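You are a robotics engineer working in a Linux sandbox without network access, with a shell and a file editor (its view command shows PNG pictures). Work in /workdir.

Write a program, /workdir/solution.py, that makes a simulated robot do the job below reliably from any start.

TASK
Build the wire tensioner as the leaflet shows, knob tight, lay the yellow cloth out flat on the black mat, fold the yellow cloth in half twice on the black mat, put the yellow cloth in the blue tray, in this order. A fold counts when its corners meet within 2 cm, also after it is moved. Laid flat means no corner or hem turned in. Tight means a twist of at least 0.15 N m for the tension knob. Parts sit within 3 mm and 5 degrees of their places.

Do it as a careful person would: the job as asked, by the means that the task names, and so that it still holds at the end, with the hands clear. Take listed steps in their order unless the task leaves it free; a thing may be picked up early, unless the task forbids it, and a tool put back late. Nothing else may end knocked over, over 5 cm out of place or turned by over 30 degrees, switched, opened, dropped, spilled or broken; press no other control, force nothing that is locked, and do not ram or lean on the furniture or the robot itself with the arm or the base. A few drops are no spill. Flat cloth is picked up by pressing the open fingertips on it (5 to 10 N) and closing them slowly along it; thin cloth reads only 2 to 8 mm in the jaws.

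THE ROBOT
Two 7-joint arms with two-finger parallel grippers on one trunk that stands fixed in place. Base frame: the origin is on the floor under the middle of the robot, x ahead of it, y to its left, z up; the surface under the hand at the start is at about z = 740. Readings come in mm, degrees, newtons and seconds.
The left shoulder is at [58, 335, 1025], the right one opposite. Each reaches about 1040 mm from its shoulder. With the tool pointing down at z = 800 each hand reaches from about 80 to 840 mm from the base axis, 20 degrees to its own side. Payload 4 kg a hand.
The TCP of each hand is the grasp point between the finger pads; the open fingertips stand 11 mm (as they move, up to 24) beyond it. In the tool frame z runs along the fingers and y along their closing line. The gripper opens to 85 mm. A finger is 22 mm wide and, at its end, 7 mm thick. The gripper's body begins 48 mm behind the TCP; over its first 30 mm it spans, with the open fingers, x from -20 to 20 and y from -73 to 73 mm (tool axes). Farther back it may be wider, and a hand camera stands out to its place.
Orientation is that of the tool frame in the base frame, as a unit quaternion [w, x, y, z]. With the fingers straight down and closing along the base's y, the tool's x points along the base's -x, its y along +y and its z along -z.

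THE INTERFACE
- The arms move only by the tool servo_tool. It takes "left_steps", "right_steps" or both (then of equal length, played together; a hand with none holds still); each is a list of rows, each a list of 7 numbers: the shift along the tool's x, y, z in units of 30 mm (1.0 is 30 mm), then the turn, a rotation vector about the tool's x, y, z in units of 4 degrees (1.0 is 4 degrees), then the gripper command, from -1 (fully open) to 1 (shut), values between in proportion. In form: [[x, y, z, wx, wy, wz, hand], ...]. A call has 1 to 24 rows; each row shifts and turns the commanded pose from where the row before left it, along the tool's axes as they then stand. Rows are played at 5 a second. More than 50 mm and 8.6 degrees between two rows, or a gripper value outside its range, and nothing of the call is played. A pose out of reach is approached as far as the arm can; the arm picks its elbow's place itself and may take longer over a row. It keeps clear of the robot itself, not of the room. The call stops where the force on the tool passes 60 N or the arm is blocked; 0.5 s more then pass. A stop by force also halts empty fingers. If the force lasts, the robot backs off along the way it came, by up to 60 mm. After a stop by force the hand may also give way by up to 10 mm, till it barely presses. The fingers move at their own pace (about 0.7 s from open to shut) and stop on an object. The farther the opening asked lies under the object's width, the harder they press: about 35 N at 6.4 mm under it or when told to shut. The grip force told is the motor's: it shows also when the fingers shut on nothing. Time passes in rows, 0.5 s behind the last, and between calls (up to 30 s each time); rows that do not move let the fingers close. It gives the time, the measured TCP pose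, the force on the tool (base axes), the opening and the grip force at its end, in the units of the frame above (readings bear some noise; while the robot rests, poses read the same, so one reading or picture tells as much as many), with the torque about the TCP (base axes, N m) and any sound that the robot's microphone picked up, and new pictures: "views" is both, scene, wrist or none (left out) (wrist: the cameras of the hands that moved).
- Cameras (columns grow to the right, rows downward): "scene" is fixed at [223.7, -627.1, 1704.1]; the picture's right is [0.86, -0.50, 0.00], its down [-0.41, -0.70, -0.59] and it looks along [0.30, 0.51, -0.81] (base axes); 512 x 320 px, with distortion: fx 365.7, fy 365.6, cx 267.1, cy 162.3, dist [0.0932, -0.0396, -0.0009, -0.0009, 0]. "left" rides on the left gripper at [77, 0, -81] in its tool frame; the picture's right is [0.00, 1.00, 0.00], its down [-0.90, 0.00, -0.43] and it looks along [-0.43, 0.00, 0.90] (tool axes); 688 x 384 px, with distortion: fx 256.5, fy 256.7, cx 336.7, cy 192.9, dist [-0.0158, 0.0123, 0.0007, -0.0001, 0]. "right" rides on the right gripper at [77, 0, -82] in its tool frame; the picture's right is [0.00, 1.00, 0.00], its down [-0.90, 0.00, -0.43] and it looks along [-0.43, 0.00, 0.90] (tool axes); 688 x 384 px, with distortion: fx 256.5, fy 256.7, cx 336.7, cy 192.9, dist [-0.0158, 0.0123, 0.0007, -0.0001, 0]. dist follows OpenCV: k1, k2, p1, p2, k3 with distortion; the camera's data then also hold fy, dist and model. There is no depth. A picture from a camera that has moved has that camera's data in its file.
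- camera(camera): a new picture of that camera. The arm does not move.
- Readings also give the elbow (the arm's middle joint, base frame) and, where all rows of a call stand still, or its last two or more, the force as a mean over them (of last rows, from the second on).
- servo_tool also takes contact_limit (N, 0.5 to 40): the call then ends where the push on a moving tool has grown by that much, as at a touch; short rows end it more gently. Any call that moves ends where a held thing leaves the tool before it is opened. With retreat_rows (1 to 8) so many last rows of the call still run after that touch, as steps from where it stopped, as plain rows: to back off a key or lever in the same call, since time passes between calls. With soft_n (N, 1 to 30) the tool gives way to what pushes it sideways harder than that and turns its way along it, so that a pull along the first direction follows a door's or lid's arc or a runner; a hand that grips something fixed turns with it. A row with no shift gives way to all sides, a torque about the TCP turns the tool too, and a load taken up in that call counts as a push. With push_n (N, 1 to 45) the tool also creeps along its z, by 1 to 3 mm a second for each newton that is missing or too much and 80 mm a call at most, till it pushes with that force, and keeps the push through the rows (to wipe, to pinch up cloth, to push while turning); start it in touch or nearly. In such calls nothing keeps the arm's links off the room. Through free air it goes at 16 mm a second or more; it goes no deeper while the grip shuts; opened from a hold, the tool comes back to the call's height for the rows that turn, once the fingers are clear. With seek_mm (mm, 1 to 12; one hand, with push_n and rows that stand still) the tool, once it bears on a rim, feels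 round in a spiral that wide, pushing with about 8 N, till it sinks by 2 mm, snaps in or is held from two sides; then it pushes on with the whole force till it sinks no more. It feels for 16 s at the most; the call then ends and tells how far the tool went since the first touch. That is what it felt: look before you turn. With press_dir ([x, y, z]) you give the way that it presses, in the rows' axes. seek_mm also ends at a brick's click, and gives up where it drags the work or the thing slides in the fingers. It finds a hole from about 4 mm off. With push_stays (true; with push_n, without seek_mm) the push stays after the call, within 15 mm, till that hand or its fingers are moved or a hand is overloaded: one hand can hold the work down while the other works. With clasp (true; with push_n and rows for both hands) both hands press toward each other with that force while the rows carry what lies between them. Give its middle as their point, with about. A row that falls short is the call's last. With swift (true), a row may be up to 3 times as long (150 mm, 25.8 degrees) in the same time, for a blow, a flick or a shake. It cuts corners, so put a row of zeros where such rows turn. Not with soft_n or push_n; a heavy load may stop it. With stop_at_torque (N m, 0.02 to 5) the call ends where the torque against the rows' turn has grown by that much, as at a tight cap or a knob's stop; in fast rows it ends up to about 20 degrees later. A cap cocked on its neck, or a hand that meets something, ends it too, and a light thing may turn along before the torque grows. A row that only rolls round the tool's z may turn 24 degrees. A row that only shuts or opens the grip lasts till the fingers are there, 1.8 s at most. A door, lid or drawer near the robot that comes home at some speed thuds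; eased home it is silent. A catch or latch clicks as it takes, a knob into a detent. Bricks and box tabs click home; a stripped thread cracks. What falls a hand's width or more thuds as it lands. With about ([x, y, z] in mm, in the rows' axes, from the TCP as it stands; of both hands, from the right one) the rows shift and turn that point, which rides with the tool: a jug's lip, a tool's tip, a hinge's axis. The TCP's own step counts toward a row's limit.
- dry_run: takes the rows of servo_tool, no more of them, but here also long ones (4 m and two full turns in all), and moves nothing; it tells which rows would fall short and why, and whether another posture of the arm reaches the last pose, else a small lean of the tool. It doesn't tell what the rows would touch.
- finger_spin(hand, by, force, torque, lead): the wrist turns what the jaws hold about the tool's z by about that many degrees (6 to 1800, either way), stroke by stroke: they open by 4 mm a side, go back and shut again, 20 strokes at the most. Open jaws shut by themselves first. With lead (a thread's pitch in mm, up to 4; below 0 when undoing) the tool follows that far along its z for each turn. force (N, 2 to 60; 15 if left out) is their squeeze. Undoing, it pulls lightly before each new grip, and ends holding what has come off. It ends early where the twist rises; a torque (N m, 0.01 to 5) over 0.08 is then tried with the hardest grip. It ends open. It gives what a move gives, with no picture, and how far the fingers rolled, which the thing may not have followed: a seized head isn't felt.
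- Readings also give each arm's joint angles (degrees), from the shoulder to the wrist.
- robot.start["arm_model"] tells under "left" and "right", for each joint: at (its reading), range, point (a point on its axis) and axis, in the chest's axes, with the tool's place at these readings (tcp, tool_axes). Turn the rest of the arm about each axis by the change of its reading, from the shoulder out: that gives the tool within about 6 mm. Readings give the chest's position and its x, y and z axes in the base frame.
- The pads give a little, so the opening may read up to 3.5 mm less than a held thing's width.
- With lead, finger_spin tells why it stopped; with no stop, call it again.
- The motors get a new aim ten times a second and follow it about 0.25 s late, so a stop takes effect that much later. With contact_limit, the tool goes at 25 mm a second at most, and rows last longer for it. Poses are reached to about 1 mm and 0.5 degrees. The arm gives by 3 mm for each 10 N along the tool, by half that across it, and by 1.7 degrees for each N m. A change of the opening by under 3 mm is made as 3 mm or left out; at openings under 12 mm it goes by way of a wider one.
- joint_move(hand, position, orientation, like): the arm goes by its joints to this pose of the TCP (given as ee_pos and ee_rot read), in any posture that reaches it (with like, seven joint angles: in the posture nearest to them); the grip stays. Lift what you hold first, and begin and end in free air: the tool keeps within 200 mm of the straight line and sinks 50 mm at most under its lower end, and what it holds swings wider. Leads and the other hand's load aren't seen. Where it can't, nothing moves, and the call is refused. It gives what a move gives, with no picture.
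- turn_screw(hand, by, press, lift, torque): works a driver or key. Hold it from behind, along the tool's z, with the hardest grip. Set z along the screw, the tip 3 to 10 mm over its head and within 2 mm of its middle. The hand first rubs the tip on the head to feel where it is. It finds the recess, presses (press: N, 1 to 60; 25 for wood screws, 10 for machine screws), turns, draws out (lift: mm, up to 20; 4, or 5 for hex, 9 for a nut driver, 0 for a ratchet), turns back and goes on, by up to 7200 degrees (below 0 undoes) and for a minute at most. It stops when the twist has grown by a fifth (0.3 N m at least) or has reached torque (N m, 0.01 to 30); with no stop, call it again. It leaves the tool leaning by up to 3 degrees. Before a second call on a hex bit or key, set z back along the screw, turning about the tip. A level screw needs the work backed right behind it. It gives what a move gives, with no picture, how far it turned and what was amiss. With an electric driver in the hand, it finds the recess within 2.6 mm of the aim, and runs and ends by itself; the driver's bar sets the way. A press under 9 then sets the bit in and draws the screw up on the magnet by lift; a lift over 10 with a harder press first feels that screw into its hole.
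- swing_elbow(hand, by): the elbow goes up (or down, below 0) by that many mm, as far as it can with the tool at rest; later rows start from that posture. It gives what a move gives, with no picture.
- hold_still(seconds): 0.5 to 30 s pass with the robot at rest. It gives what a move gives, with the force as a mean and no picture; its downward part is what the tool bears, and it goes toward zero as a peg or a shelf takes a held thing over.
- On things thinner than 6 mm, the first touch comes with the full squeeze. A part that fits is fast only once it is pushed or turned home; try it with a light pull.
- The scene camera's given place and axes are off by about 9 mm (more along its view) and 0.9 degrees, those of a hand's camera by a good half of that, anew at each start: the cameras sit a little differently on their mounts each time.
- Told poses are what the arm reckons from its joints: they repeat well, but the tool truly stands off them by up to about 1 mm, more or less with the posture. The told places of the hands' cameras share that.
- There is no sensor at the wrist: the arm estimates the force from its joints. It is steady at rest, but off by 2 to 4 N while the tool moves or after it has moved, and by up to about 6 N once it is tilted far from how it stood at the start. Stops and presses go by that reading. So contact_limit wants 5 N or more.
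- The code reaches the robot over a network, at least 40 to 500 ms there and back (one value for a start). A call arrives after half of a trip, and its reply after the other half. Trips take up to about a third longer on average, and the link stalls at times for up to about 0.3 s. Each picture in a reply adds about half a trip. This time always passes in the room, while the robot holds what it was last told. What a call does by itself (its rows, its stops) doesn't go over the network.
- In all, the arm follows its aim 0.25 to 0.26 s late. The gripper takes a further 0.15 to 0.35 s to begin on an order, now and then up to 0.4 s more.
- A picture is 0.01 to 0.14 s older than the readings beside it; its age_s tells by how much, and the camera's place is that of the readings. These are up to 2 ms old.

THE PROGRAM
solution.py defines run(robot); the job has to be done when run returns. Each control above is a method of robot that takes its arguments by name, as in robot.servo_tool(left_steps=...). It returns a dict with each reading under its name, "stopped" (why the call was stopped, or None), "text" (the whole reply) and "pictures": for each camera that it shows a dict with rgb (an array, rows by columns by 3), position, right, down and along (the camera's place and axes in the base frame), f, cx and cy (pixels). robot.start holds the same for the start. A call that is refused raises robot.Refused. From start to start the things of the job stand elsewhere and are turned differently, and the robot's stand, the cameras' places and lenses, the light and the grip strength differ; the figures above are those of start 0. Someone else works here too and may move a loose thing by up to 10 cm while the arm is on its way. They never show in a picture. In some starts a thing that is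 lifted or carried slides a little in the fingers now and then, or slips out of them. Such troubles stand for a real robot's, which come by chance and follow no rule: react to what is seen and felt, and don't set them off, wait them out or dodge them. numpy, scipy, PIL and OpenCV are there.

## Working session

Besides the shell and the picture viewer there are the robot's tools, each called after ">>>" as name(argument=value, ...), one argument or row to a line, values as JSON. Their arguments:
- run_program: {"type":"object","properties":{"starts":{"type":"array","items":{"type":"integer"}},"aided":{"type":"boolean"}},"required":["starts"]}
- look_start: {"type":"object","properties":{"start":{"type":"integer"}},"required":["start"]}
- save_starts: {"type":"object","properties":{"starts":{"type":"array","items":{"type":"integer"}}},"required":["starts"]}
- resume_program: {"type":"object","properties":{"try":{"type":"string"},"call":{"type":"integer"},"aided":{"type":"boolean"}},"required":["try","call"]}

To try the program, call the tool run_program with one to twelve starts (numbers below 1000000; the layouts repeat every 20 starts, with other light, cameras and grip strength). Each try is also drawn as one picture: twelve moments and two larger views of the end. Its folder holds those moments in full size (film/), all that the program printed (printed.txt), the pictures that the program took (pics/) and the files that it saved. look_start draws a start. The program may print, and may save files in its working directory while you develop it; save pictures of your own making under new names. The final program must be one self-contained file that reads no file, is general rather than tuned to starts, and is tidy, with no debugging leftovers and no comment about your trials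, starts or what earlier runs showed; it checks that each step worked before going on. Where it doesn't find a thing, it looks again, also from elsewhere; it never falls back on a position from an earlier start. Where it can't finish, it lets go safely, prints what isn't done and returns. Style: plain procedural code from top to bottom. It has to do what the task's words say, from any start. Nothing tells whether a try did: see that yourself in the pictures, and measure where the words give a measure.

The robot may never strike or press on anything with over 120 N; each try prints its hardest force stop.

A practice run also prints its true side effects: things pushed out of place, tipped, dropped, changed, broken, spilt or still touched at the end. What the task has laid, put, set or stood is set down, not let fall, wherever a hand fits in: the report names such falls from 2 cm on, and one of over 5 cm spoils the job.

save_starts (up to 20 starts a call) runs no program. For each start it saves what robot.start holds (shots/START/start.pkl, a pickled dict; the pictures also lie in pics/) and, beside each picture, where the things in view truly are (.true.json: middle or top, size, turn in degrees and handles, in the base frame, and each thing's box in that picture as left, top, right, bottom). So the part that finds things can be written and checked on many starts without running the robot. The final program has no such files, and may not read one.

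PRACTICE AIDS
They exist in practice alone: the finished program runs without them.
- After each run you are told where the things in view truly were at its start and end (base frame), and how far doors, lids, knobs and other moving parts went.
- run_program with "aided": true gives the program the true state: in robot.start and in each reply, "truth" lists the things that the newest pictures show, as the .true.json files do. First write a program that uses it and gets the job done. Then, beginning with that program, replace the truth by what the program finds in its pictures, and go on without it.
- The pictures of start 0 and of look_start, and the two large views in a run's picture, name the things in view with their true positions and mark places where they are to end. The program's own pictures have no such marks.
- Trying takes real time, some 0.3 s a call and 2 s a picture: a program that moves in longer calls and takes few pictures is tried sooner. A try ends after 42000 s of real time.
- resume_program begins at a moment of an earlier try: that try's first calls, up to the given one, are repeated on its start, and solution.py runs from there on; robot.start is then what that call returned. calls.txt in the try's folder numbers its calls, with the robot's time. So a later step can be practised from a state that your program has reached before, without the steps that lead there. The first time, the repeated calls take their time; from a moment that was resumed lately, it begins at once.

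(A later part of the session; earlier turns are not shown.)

>>> run_program(
  starts=[87,89,90,91,92,93,94,95,96,97,98,99],
  aided=true,
)

```text
start 87: the program ran to its end; ended at 1193 s after 631 calls; force stops 0; side effects: none; picture: runs/104_start87/film.png
truly, at the start (base frame, mm): tensioner foot middle [486.0, -234.0, 791.0], turned 132.0 degrees; pressure disc middle [556.0, -361.0, 744.0], turned -122.0 degrees; felt pad middle [447.0, -463.0, 745.0], turned -173.0 degrees; felt pad middle [431.0, -367.0, 745.0], turned 151.0 degrees; pressure disc middle [716.0, -202.0, 744.0], turned 176.0 degrees; buffer sleeve middle [775.0, -232.0, 751.0], turned 165.0 degrees; thrust collar middle [585.0, -472.0, 744.0], turned -74.0 degrees; tension knob middle [659.0, -416.0, 748.0], turned 99.0 degrees; yellow cloth middle [771.0, 382.0, 760.0], its own corners [[839.0, 426.0, 781.0], [742.0, 486.0, 745.0], [679.0, 347.0, 776.0], [781.0, 289.0, 745.0]], 24% lying open; black mat top [595.0, 50.0, 742.0], turned -90.0 degrees; tray top [502.0, 408.0, 744.0], turned -91.0 degrees; blue tray middle [502.0, 408.0, 752.0], turned -91.0 degrees; white tub middle [770.0, 383.0, 760.0], turned -115.0 degrees
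truly, at the end (base frame, mm): tensioner foot middle [487.0, -234.0, 791.0], turned 132.0 degrees; pressure disc middle [487.0, -234.0, 794.0], turned 178.0 degrees; tension knob middle [487.0, -234.0, 837.0], turned 59.0 degrees; yellow cloth middle [515.0, 416.0, 750.0], its own corners [[455.0, 325.0, 747.0], [456.0, 330.0, 745.0], [465.0, 329.0, 757.0], [460.0, 323.0, 748.0]], 27% lying open; black mat top [595.0, 50.0, 742.0], turned -90.0 degrees; tray top [500.0, 406.0, 744.0], turned -91.0 degrees; blue tray middle [500.0, 406.0, 752.0], turned -91.0 degrees
Not done: fold the cloth twice, put the cloth in the tray (the cloth's corners did not stay together).

start 89: the program ran to its end; ended at 1254 s after 684 calls; force stops 0; side effects: none; picture: runs/104_start89/film.png
truly, at the start (base frame, mm): tensioner foot middle [307.0, -328.0, 793.0], turned -114.0 degrees; pressure disc middle [574.0, -379.0, 744.0], turned -83.0 degrees; felt pad middle [567.0, -441.0, 745.0], turned 128.0 degrees; felt pad middle [344.0, -442.0, 745.0], turned 28.0 degrees; pressure disc middle [482.0, -363.0, 744.0], turned -120.0 degrees; buffer sleeve middle [571.0, -520.0, 751.0], turned -25.0 degrees; thrust collar middle [432.0, -520.0, 744.0], turned 115.0 degrees; tension knob middle [344.0, -547.0, 748.0], turned 75.0 degrees; yellow cloth middle [635.0, 286.0, 760.0], its own corners [[691.0, 345.0, 781.0], [583.0, 381.0, 745.0], [553.0, 231.0, 776.0], [666.0, 198.0, 745.0]], 24% lying open; black mat top [445.0, -50.0, 742.0], turned -90.0 degrees; tray top [368.0, 315.0, 744.0], turned -93.0 degrees; tensioner leaflet middle [801.0, -455.0, 873.0], turned -80.0 degrees; blue tray middle [368.0, 315.0, 752.0], turned -93.0 degrees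; white tub middle [634.0, 288.0, 760.0], turned -102.0 degrees
truly, at the end (base frame, mm): tensioner foot middle [308.0, -328.0, 793.0], turned -114.0 degrees; pressure disc middle [308.0, -327.0, 767.0], turned -94.0 degrees; felt pad middle [308.0, -327.0, 776.0], turned 116.0 degrees; pressure disc middle [308.0, -328.0, 795.0], turned -130.0 degrees; buffer sleeve middle [308.0, -328.0, 810.0], turned -31.0 degrees; tension knob middle [308.0, -329.0, 838.0], turned 32.0 degrees; yellow cloth middle [383.0, 330.0, 750.0], its own corners [[314.0, 240.0, 745.0], [303.0, 256.0, 751.0], [322.0, 249.0, 746.0], [325.0, 251.0, 745.0]], 27% lying open; black mat top [445.0, -50.0, 742.0], turned -90.0 degrees; tray top [367.0, 315.0, 744.0], turned -94.0 degrees; blue tray middle [367.0, 315.0, 752.0], turned -94.0 degrees; white tub middle [634.0, 288.0, 760.0], turned -102.0 degrees
Not done: fold the cloth twice, put the cloth in the tray (the cloth's corners did not stay together).

start 90: the program ran to its end; ended at 1609 s after 850 calls; force stops 0; side effects: none; picture: runs/104_start90/film.png
truly, at the start (base frame, mm): tensioner foot middle [468.0, -150.0, 793.0], turned -10.0 degrees; pressure disc middle [525.0, -419.0, 744.0], turned -177.0 degrees; felt pad middle [356.0, -339.0, 745.0], turned 144.0 degrees; felt pad middle [588.0, -216.0, 745.0], turned 177.0 degrees; pressure disc middle [494.0, -319.0, 744.0], turned 139.0 degrees; buffer sleeve middle [736.0, -186.0, 751.0], turned -16.0 degrees; thrust collar middle [748.0, -394.0, 744.0], turned -44.0 degrees; tension knob middle [676.0, -169.0, 748.0], turned -130.0 degrees; yellow cloth middle [824.0, 419.0, 760.0], its own corners [[891.0, 464.0, 781.0], [793.0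, 523.0, 745.0], [732.0, 382.0, 776.0], [835.0, 326.0, 745.0]], 24% lying open; black mat top [545.0, 100.0, 742.0], turned -90.0 degrees; tray top [477.0, 448.0, 744.0], turned -89.0 degrees; blue tray middle [477.0, 448.0, 752.0], turned -89.0 degrees
truly, at the end (base frame, mm): tensioner foot middle [467.0, -151.0, 793.0], turned -12.0 degrees; pressure disc middle [467.0, -151.0, 795.0], turned -159.0 degrees; tension knob middle [467.0, -152.0, 838.0], turned -164.0 degrees; yellow cloth middle [493.0, 453.0, 751.0], its own corners [[437.0, 367.0, 747.0], [437.0, 371.0, 745.0], [451.0, 365.0, 749.0], [444.0, 365.0, 747.0]], 26% lying open; black mat top [545.0, 100.0, 742.0], turned -90.0 degrees; tray top [484.0, 443.0, 744.0], turned -87.0 degrees; blue tray middle [484.0, 443.0, 752.0], turned -87.0 degrees
Not done: fold the cloth twice, put the cloth in the tray (the cloth's corners did not stay together).

start 91: the program ran to its end; ended at 1286 s after 623 calls; force stops 0; side effects: none; picture: runs/104_start91/film.png
truly, at the start (base frame, mm): tensioner foot middle [377.0, -185.0, 793.0], turned 2.0 degrees; pressure disc middle [500.0, -486.0, 744.0], turned 14.0 degrees; felt pad middle [464.0, -330.0, 745.0], turned 40.0 degrees; felt pad middle [308.0, -296.0, 745.0], turned -94.0 degrees; pressure disc middle [470.0, -114.0, 746.0], turned 4.0 degrees; buffer sleeve middle [507.0, -191.0, 751.0], turned 63.0 degrees; thrust collar middle [348.0, -447.0, 744.0], turned 102.0 degrees; tension knob middle [540.0, -364.0, 748.0], turned 173.0 degrees; yellow cloth middle [688.0, 352.0, 760.0], its own corners [[736.0, 417.0, 781.0], [624.0, 440.0, 745.0], [613.0, 286.0, 776.0], [730.0, 268.0, 745.0]], 25% lying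 open; black mat top [445.0, 50.0, 742.0], turned -90.0 degrees; tray top [378.0, 431.0, 744.0], turned -87.0 degrees; blue tray middle [378.0, 431.0, 752.0], turned -87.0 degrees
truly, at the end (base frame, mm): tensioner foot middle [377.0, -185.0, 793.0], turned 1.0 degrees; pressure disc middle [377.0, -184.0, 767.0], turned 52.0 degrees; pressure disc middle [377.0, -185.0, 795.0], turned 8.0 degrees; tension knob middle [377.0, -187.0, 838.0], turned 134.0 degrees; yellow cloth middle [459.0, 98.0, 744.0], its own corners [[311.0, 257.0, 751.0], [276.0, -34.0, 743.0], [601.0, -59.0, 743.0], [602.0, 235.0, 743.0]], 93% lying open; black mat top [445.0, 50.0, 742.0], turned -90.0 degrees; tray top [378.0, 431.0, 744.0], turned -87.0 degrees; blue tray middle [378.0, 431.0, 752.0], turned -87.0 degrees; white tub middle [684.0, 353.0, 760.0], turned -95.0 degrees
Not done: fold the cloth twice, put the cloth in the tray (the cloth's corners did not stay together).

start 92: the program ran to its end; ended at 1526 s after 777 calls; force stops 0; side effects: none; picture: runs/104_start92/film.png
truly, at the start (base frame, mm): tensioner foot middle [411.0, -223.0, 791.0], turned -16.0 degrees; pressure disc middle [368.0, -351.0, 744.0], turned -94.0 degrees; felt pad middle [426.0, -445.0, 745.0], turned -41.0 degrees; felt pad middle [451.0, -339.0, 745.0], turned -40.0 degrees; pressure disc middle [633.0, -401.0, 744.0], turned -124.0 degrees; buffer sleeve middle [563.0, -366.0, 751.0], turned 67.0 degrees; thrust collar middle [556.0, -221.0, 744.0], turned -55.0 degrees; tension knob middle [513.0, -309.0, 748.0], turned 173.0 degrees; yellow cloth middle [759.0, 366.0, 760.0], its own corners [[760.0, 447.0, 781.0], [656.0, 399.0, 745.0], [736.0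, 269.0, 776.0], [841.0, 322.0, 745.0]], 25% lying open; black mat top [495.0, 50.0, 742.0], turned -90.0 degrees; tray top [417.0, 417.0, 744.0], turned -96.0 degrees; blue tray middle [417.0, 417.0, 752.0], turned -96.0 degrees; tensioner leaflet middle [862.0, -350.0, 873.0], turned -89.0 degrees
truly, at the end (base frame, mm): tensioner foot middle [411.0, -222.0, 791.0], turned -15.0 degrees; pressure disc middle [411.0, -222.0, 766.0], turned -89.0 degrees; felt pad middle [411.0, -222.0, 775.0], turned -17.0 degrees; pressure disc middle [411.0, -222.0, 794.0], turned -110.0 degrees; buffer sleeve middle [411.0, -222.0, 809.0], turned 75.0 degrees; tension knob middle [411.0, -222.0, 837.0], turned 130.0 degrees; yellow cloth middle [429.0, 428.0, 755.0], its own corners [[392.0, 336.0, 754.0], [396.0, 337.0, 755.0], [374.0, 337.0, 751.0], [382.0, 345.0, 764.0]], 25% lying open; black mat top [495.0, 50.0, 742.0], turned -90.0 degrees; tray top [417.0, 417.0, 744.0], turned -96.0 degrees; blue tray middle [417.0, 417.0, 752.0], turned -96.0 degrees
Not done: fold the cloth twice, put the cloth in the tray (the cloth's corners did not stay together).

start 93: the program ran to its end; ended at 1320 s after 649 calls; force stops 0; side effects: none; picture: runs/104_start93/film.png
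truly, at the start (base frame, mm): tensioner foot middle [551.0, -276.0, 791.0], turned 122.0 degrees; pressure disc middle [424.0, -169.0, 744.0], turned 81.0 degrees; felt pad middle [355.0, -140.0, 745.0], turned -130.0 degrees; felt pad middle [510.0, -389.0, 745.0], turned 39.0 degrees; pressure disc middle [271.0, -157.0, 744.0], turned 4.0 degrees; buffer sleeve middle [372.0, -198.0, 751.0], turned 7.0 degrees; thrust collar middle [437.0, -300.0, 744.0], turned -31.0 degrees; tension knob middle [420.0, -361.0, 748.0], turned -113.0 degrees; yellow cloth middle [720.0, 406.0, 760.0], its own corners [[746.0, 483.0, 781.0], [632.0, 470.0, 745.0], [669.0, 321.0, 776.0], [785.0, 339.0, 745.0]], 24% lying open; black mat top [445.0, 100.0, 742.0], turned -90.0 degrees; tray top [371.0, 449.0, 744.0], turned -98.0 degrees; blue tray middle [371.0, 449.0, 752.0], turned -98.0 degrees; tensioner leaflet middle [780.0, -209.0, 873.0], turned -99.0 degrees; white tub middle [719.0, 406.0, 760.0], turned -77.0 degrees
truly, at the end (base frame, mm): tensioner foot middle [551.0, -276.0, 791.0], turned 122.0 degrees; pressure disc middle [551.0, -276.0, 766.0], turned 49.0 degrees; felt pad middle [551.0, -276.0, 775.0], turned -131.0 degrees; felt pad middle [551.0, -276.0, 785.0], turned 45.0 degrees; pressure disc middle [551.0, -276.0, 794.0], turned 6.0 degrees; buffer sleeve middle [551.0, -276.0, 809.0], turned 13.0 degrees; tension knob middle [551.0, -276.0, 837.0], turned -147.0 degrees; yellow cloth middle [389.0, 451.0, 750.0], its own corners [[323.0, 369.0, 747.0], [323.0, 375.0, 745.0], [319.0, 374.0, 755.0], [317.0, 371.0, 747.0]], 26% lying open; black mat top [445.0, 100.0, 742.0], turned -90.0 degrees; tray top [369.0, 447.0, 744.0], turned -97.0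 degrees; blue tray middle [369.0, 447.0, 752.0], turned -97.0 degrees
Not done: fold the cloth twice, put the cloth in the tray (the cloth's corners did not stay together).

start 94: the program ran to its end; ended at 1552 s after 786 calls; force stops 0; side effects: none; picture: runs/104_start94/film.png
truly, at the start (base frame, mm): tensioner foot middle [469.0, -342.0, 791.0], turned -137.0 degrees; pressure disc middle [578.0, -414.0, 744.0], turned 88.0 degrees; felt pad middle [513.0, -531.0, 745.0], turned 113.0 degrees; felt pad middle [735.0, -361.0, 745.0], turned 47.0 degrees; pressure disc middle [594.0, -339.0, 744.0], turned -137.0 degrees; buffer sleeve middle [679.0, -408.0, 751.0], turned -51.0 degrees; thrust collar middle [675.0, -245.0, 744.0], turned 8.0 degrees; tension knob middle [735.0, -263.0, 748.0], turned -120.0 degrees; yellow cloth middle [756.0, 369.0, 760.0], its own corners [[793.0, 441.0, 781.0], [679.0, 446.0, 745.0], [692.0, 293.0, 776.0], [810.0, 292.0, 745.0]], 25% lying open; black mat top [595.0, 0.0, 742.0], turned -90.0 degrees; tray top [526.0, 374.0, 744.0], turned -86.0 degrees; blue tray middle [526.0, 374.0, 752.0], turned -86.0 degrees
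truly, at the end (base frame, mm): tensioner foot middle [470.0, -341.0, 791.0], turned -136.0 degrees; pressure disc middle [470.0, -342.0, 766.0], turned 90.0 degrees; felt pad middle [470.0, -341.0, 775.0], turned 58.0 degrees; pressure disc middle [470.0, -341.0, 794.0], turned -133.0 degrees; buffer sleeve middle [470.0, -341.0, 809.0], turned -47.0 degrees; tension knob middle [470.0, -341.0, 837.0], turned -172.0 degrees; yellow cloth middle [536.0, 390.0, 753.0], its own corners [[489.0, 300.0, 760.0], [494.0, 306.0, 761.0], [489.0, 298.0, 745.0], [487.0, 295.0, 745.0]], 26% lying open; tray top [526.0, 374.0, 744.0], turned -86.0 degrees; blue tray middle [526.0, 374.0, 752.0], turned -86.0 degrees
Not done: fold the cloth twice, put the cloth in the tray (the cloth's corners did not stay together).

start 95: the program ran to its end; ended at 1838 s after 789 calls; force stops 0; side effects: none; picture: runs/104_start95/film.png
truly, at the start (base frame, mm): tensioner foot middle [312.0, -273.0, 793.0], turned -67.0 degrees; pressure disc middle [298.0, -438.0, 744.0], turned 42.0 degrees; felt pad middle [402.0, -449.0, 745.0], turned 71.0 degrees; felt pad middle [575.0, -293.0, 745.0], turned -100.0 degrees; pressure disc middle [495.0, -333.0, 744.0], turned -114.0 degrees; buffer sleeve middle [505.0, -233.0, 751.0], turned -129.0 degrees; thrust collar middle [410.0, -293.0, 744.0], turned -27.0 degrees; tension knob middle [604.0, -419.0, 748.0], turned 144.0 degrees; yellow cloth middle [691.0, 329.0, 760.0], its own corners [[744.0, 391.0, 781.0], [634.0, 421.0, 745.0], [612.0, 269.0, 776.0], [727.0, 243.0, 745.0]], 24% lying open; black mat top [445.0, 0.0, 742.0], turned -90.0 degrees; tray top [378.0, 378.0, 744.0], turned -87.0 degrees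; blue tray middle [378.0, 378.0, 752.0], turned -87.0 degrees; white tub middle [690.0, 331.0, 760.0], turned -99.0 degrees
truly, at the end (base frame, mm): tensioner foot middle [312.0, -272.0, 793.0], turned -67.0 degrees; pressure disc middle [312.0, -272.0, 795.0], turned 44.0 degrees; felt pad middle [312.0, -272.0, 776.0], turned -96.0 degrees; pressure disc middle [312.0, -272.0, 767.0], turned -109.0 degrees; buffer sleeve middle [312.0, -273.0, 810.0], turned -126.0 degrees; tension knob middle [312.0, -273.0, 838.0], turned 113.0 degrees; yellow cloth middle [445.0, 29.0, 744.0], its own corners [[303.0, 202.0, 743.0], [587.0, 200.0, 752.0], [588.0, -139.0, 747.0], [293.0, -130.0, 743.0]], 99% lying open; black mat top [445.0, 0.0, 742.0], turned -90.0 degrees; tray top [378.0, 378.0, 744.0], turned -87.0 degrees; blue tray middle [378.0, 378.0, 752.0], turned -87.0 degrees; white tub middle [686.0, 331.0, 760.0], turned -100.0 degrees
Not done: lay the cloth out flat, fold the cloth twice, put the cloth in the tray (the cloth does not lie flat).

start 96: the program ran to its end; ended at 1451 s after 689 calls; force stops 0; side effects: none; picture: runs/104_start96/film.png
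truly, at the start (base frame, mm): tensioner foot middle [290.0, -242.0, 793.0], turned -170.0 degrees; pressure disc middle [613.0, -270.0, 744.0], turned 158.0 degrees; felt pad middle [445.0, -384.0, 745.0], turned -32.0 degrees; felt pad middle [276.0, -416.0, 745.0], turned 69.0 degrees; pressure disc middle [490.0, -249.0, 744.0], turned 120.0 degrees; buffer sleeve middle [577.0, -331.0, 751.0], turned 101.0 degrees; thrust collar middle [549.0, -277.0, 744.0], turned -5.0 degrees; tension knob middle [386.0, -297.0, 748.0], turned 92.0 degrees; yellow cloth middle [632.0, 363.0, 760.0], its own corners [[704.0, 399.0, 781.0], [615.0, 470.0, 745.0], [536.0, 339.0, 776.0], [630.0, 269.0, 745.0]], 25% lying open; black mat top [445.0, 0.0, 742.0], turned -90.0 degrees; tray top [358.0, 389.0, 744.0], turned -95.0 degrees; blue tray middle [358.0, 389.0, 752.0], turned -95.0 degrees; white tub middle [631.0, 364.0, 760.0], turned -122.0 degrees
truly, at the end (base frame, mm): tensioner foot middle [288.0, -242.0, 793.0], turned -175.0 degrees; pressure disc middle [288.0, -242.0, 795.0], turned 158.0 degrees; tension knob middle [288.0, -243.0, 838.0], turned 151.0 degrees; yellow cloth middle [452.0, 14.0, 745.0], its own corners [[297.0, 175.0, 744.0], [287.0, -103.0, 750.0], [604.0, -144.0, 750.0], [618.0, 141.0, 743.0]], 97% lying open; black mat top [445.0, 0.0, 742.0], turned -90.0 degrees; tray top [358.0, 389.0, 744.0], turned -95.0 degrees; blue tray middle [358.0, 389.0, 752.0], turned -95.0 degrees; white tub middle [631.0, 364.0, 760.0], turned -122.0 degrees
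Not done: lay the cloth out flat, fold the cloth twice, put the cloth in the tray (the cloth does not lie flat).

start 97: the program ran to its end; ended at 2164 s after 1112 calls; force stops 0; side effects: none; picture: runs/104_start97/film.png
truly, at the start (base frame, mm): tensioner foot middle [304.0, -254.0, 793.0], turned -117.0 degrees; pressure disc middle [509.0, -240.0, 744.0], turned 166.0 degrees; felt pad middle [461.0, -403.0, 745.0], turned 151.0 degrees; felt pad middle [374.0, -502.0, 745.0], turned 114.0 degrees; pressure disc middle [359.0, -368.0, 744.0], turned 151.0 degrees; buffer sleeve middle [528.0, -341.0, 751.0], turned -96.0 degrees; thrust collar middle [570.0, -413.0, 744.0], turned -173.0 degrees; tension knob middle [478.0, -315.0, 748.0], turned -139.0 degrees; yellow cloth middle [632.0, 329.0, 760.0], its own corners [[674.0, 398.0, 781.0], [561.0, 411.0, 745.0], [564.0, 257.0, 776.0], [681.0, 249.0, 745.0]], 24% lying open; black mat top [445.0, 0.0, 742.0], turned -90.0 degrees; tray top [356.0, 356.0, 744.0], turned -87.0 degrees; white tub middle [631.0, 330.0, 760.0], turned -90.0 degrees; blue tray middle [356.0, 356.0, 752.0], turned -87.0 degrees; tensioner leaflet middle [795.0, -451.0, 873.0], turned -83.0 degrees
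truly, at the end (base frame, mm): tensioner foot middle [304.0, -255.0, 793.0], turned -120.0 degrees; pressure disc middle [304.0, -255.0, 795.0], turned 166.0 degrees; felt pad middle [304.0, -255.0, 776.0], turned 151.0 degrees; felt pad middle [304.0, -255.0, 786.0], turned 116.0 degrees; pressure disc middle [304.0, -255.0, 767.0], turned 151.0 degrees; buffer sleeve middle [304.0, -256.0, 810.0], turned -156.0 degrees; thrust collar middle [303.0, -255.0, 826.0], turned -173.0 degrees; tension knob middle [304.0, -256.0, 838.0], turned 179.0 degrees; yellow cloth middle [368.0, 371.0, 751.0], its own corners [[320.0, 279.0, 750.0], [325.0, 283.0, 754.0], [312.0, 281.0, 748.0], [312.0, 278.0, 750.0]], 27% lying open; tray top [355.0, 356.0, 744.0], turned -87.0 degrees; blue tray middle [355.0, 356.0, 752.0], turned -87.0 degrees; white tub middle [626.0, 325.0, 760.0], turned -91.0 degrees
Not done: fold the cloth twice, put the cloth in the tray (the cloth's corners did not stay together).

start 98: the program ran to its end; ended at 1230 s after 631 calls; force stops 0; side effects: none; picture: runs/104_start98/film.png
truly, at the start (base frame, mm): tensioner foot middle [370.0, -182.0, 791.0], turned 68.0 degrees; pressure disc middle [404.0, -379.0, 744.0], turned 67.0 degrees; felt pad middle [647.0, -147.0, 745.0], turned -157.0 degrees; felt pad middle [656.0, -221.0, 745.0], turned 103.0 degrees; pressure disc middle [505.0, -141.0, 744.0], turned -20.0 degrees; buffer sleeve middle [511.0, -238.0, 751.0], turned -123.0 degrees; thrust collar middle [559.0, -203.0, 744.0], turned 25.0 degrees; tension knob middle [510.0, -309.0, 748.0], turned -134.0 degrees; yellow cloth middle [691.0, 430.0, 760.0], its own corners [[734.0, 499.0, 781.0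], [621.0, 513.0, 745.0], [622.0, 360.0, 776.0], [739.0, 350.0, 745.0]], 25% lying open; black mat top [495.0, 100.0, 742.0], turned -90.0 degrees; tray top [417.0, 484.0, 744.0], turned -91.0 degrees; blue tray middle [417.0, 484.0, 752.0], turned -91.0 degrees
truly, at the end (base frame, mm): tensioner foot middle [372.0, -181.0, 791.0], turned 68.0 degrees; pressure disc middle [372.0, -181.0, 794.0], turned 64.0 degrees; pressure disc middle [372.0, -181.0, 766.0], turned -24.0 degrees; tension knob middle [372.0, -181.0, 837.0], turned -174.0 degrees; yellow cloth middle [433.0, 500.0, 749.0], its own corners [[358.0, 409.0, 750.0], [365.0, 413.0, 745.0], [369.0, 424.0, 754.0], [366.0, 424.0, 751.0]], 28% lying open; tray top [417.0, 484.0, 744.0], turned -91.0 degrees; blue tray middle [417.0, 484.0, 752.0], turned -91.0 degrees; white tub middle [689.0, 430.0, 760.0], turned -91.0 degrees
Not done: fold the cloth twice, put the cloth in the tray (the cloth's corners did not stay together).

start 99: the program ran to its end; ended at 1427 s after 684 calls; force stops 0; side effects: none; picture: runs/104_start99/film.png
truly, at the start (base frame, mm): tensioner foot middle [384.0, -288.0, 791.0], turned -42.0 degrees; pressure disc middle [331.0, -391.0, 744.0], turned 88.0 degrees; felt pad middle [546.0, -353.0, 745.0], turned -71.0 degrees; felt pad middle [337.0, -467.0, 745.0], turned -81.0 degrees; pressure disc middle [633.0, -472.0, 744.0], turned 1.0 degrees; buffer sleeve middle [452.0, -411.0, 751.0], turned -80.0 degrees; thrust collar middle [487.0, -337.0, 744.0], turned -123.0 degrees; tension knob middle [501.0, -258.0, 748.0], turned 170.0 degrees; yellow cloth middle [621.0, 359.0, 760.0], its own corners [[642.0, 438.0, 781.0],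 [530.0, 418.0, 745.0], [576.0, 271.0, 776.0], [690.0, 296.0, 745.0]], 24% lying open; black mat top [445.0, 0.0, 742.0], turned -90.0 degrees; tray top [368.0, 369.0, 744.0], turned -86.0 degrees
truly, at the end (base frame, mm): tensioner foot middle [384.0, -288.0, 791.0], turned -40.0 degrees; pressure disc middle [384.0, -288.0, 766.0], turned 92.0 degrees; felt pad middle [383.0, -288.0, 775.0], turned -72.0 degrees; pressure disc middle [384.0, -288.0, 794.0], turned 2.0 degrees; buffer sleeve middle [383.0, -288.0, 809.0], turned -80.0 degrees; tension knob middle [384.0, -288.0, 837.0], turned 123.0 degrees; yellow cloth middle [381.0, 374.0, 753.0], its own corners [[328.0, 288.0, 751.0], [334.0, 289.0, 755.0], [321.0, 289.0, 745.0], [329.0, 291.0, 755.0]], 24% lying open; black mat top [445.0, 0.0, 742.0], turned -90.0 degrees; tray top [368.0, 369.0, 744.0], turned -86.0 degrees; blue tray middle [368.0, 369.0, 752.0], turned -86.0 degrees; white tub middle [617.0, 359.0, 760.0], turned -74.0 degrees
Not done: fold the cloth twice, put the cloth in the tray (the cloth's corners did not stay together).
```

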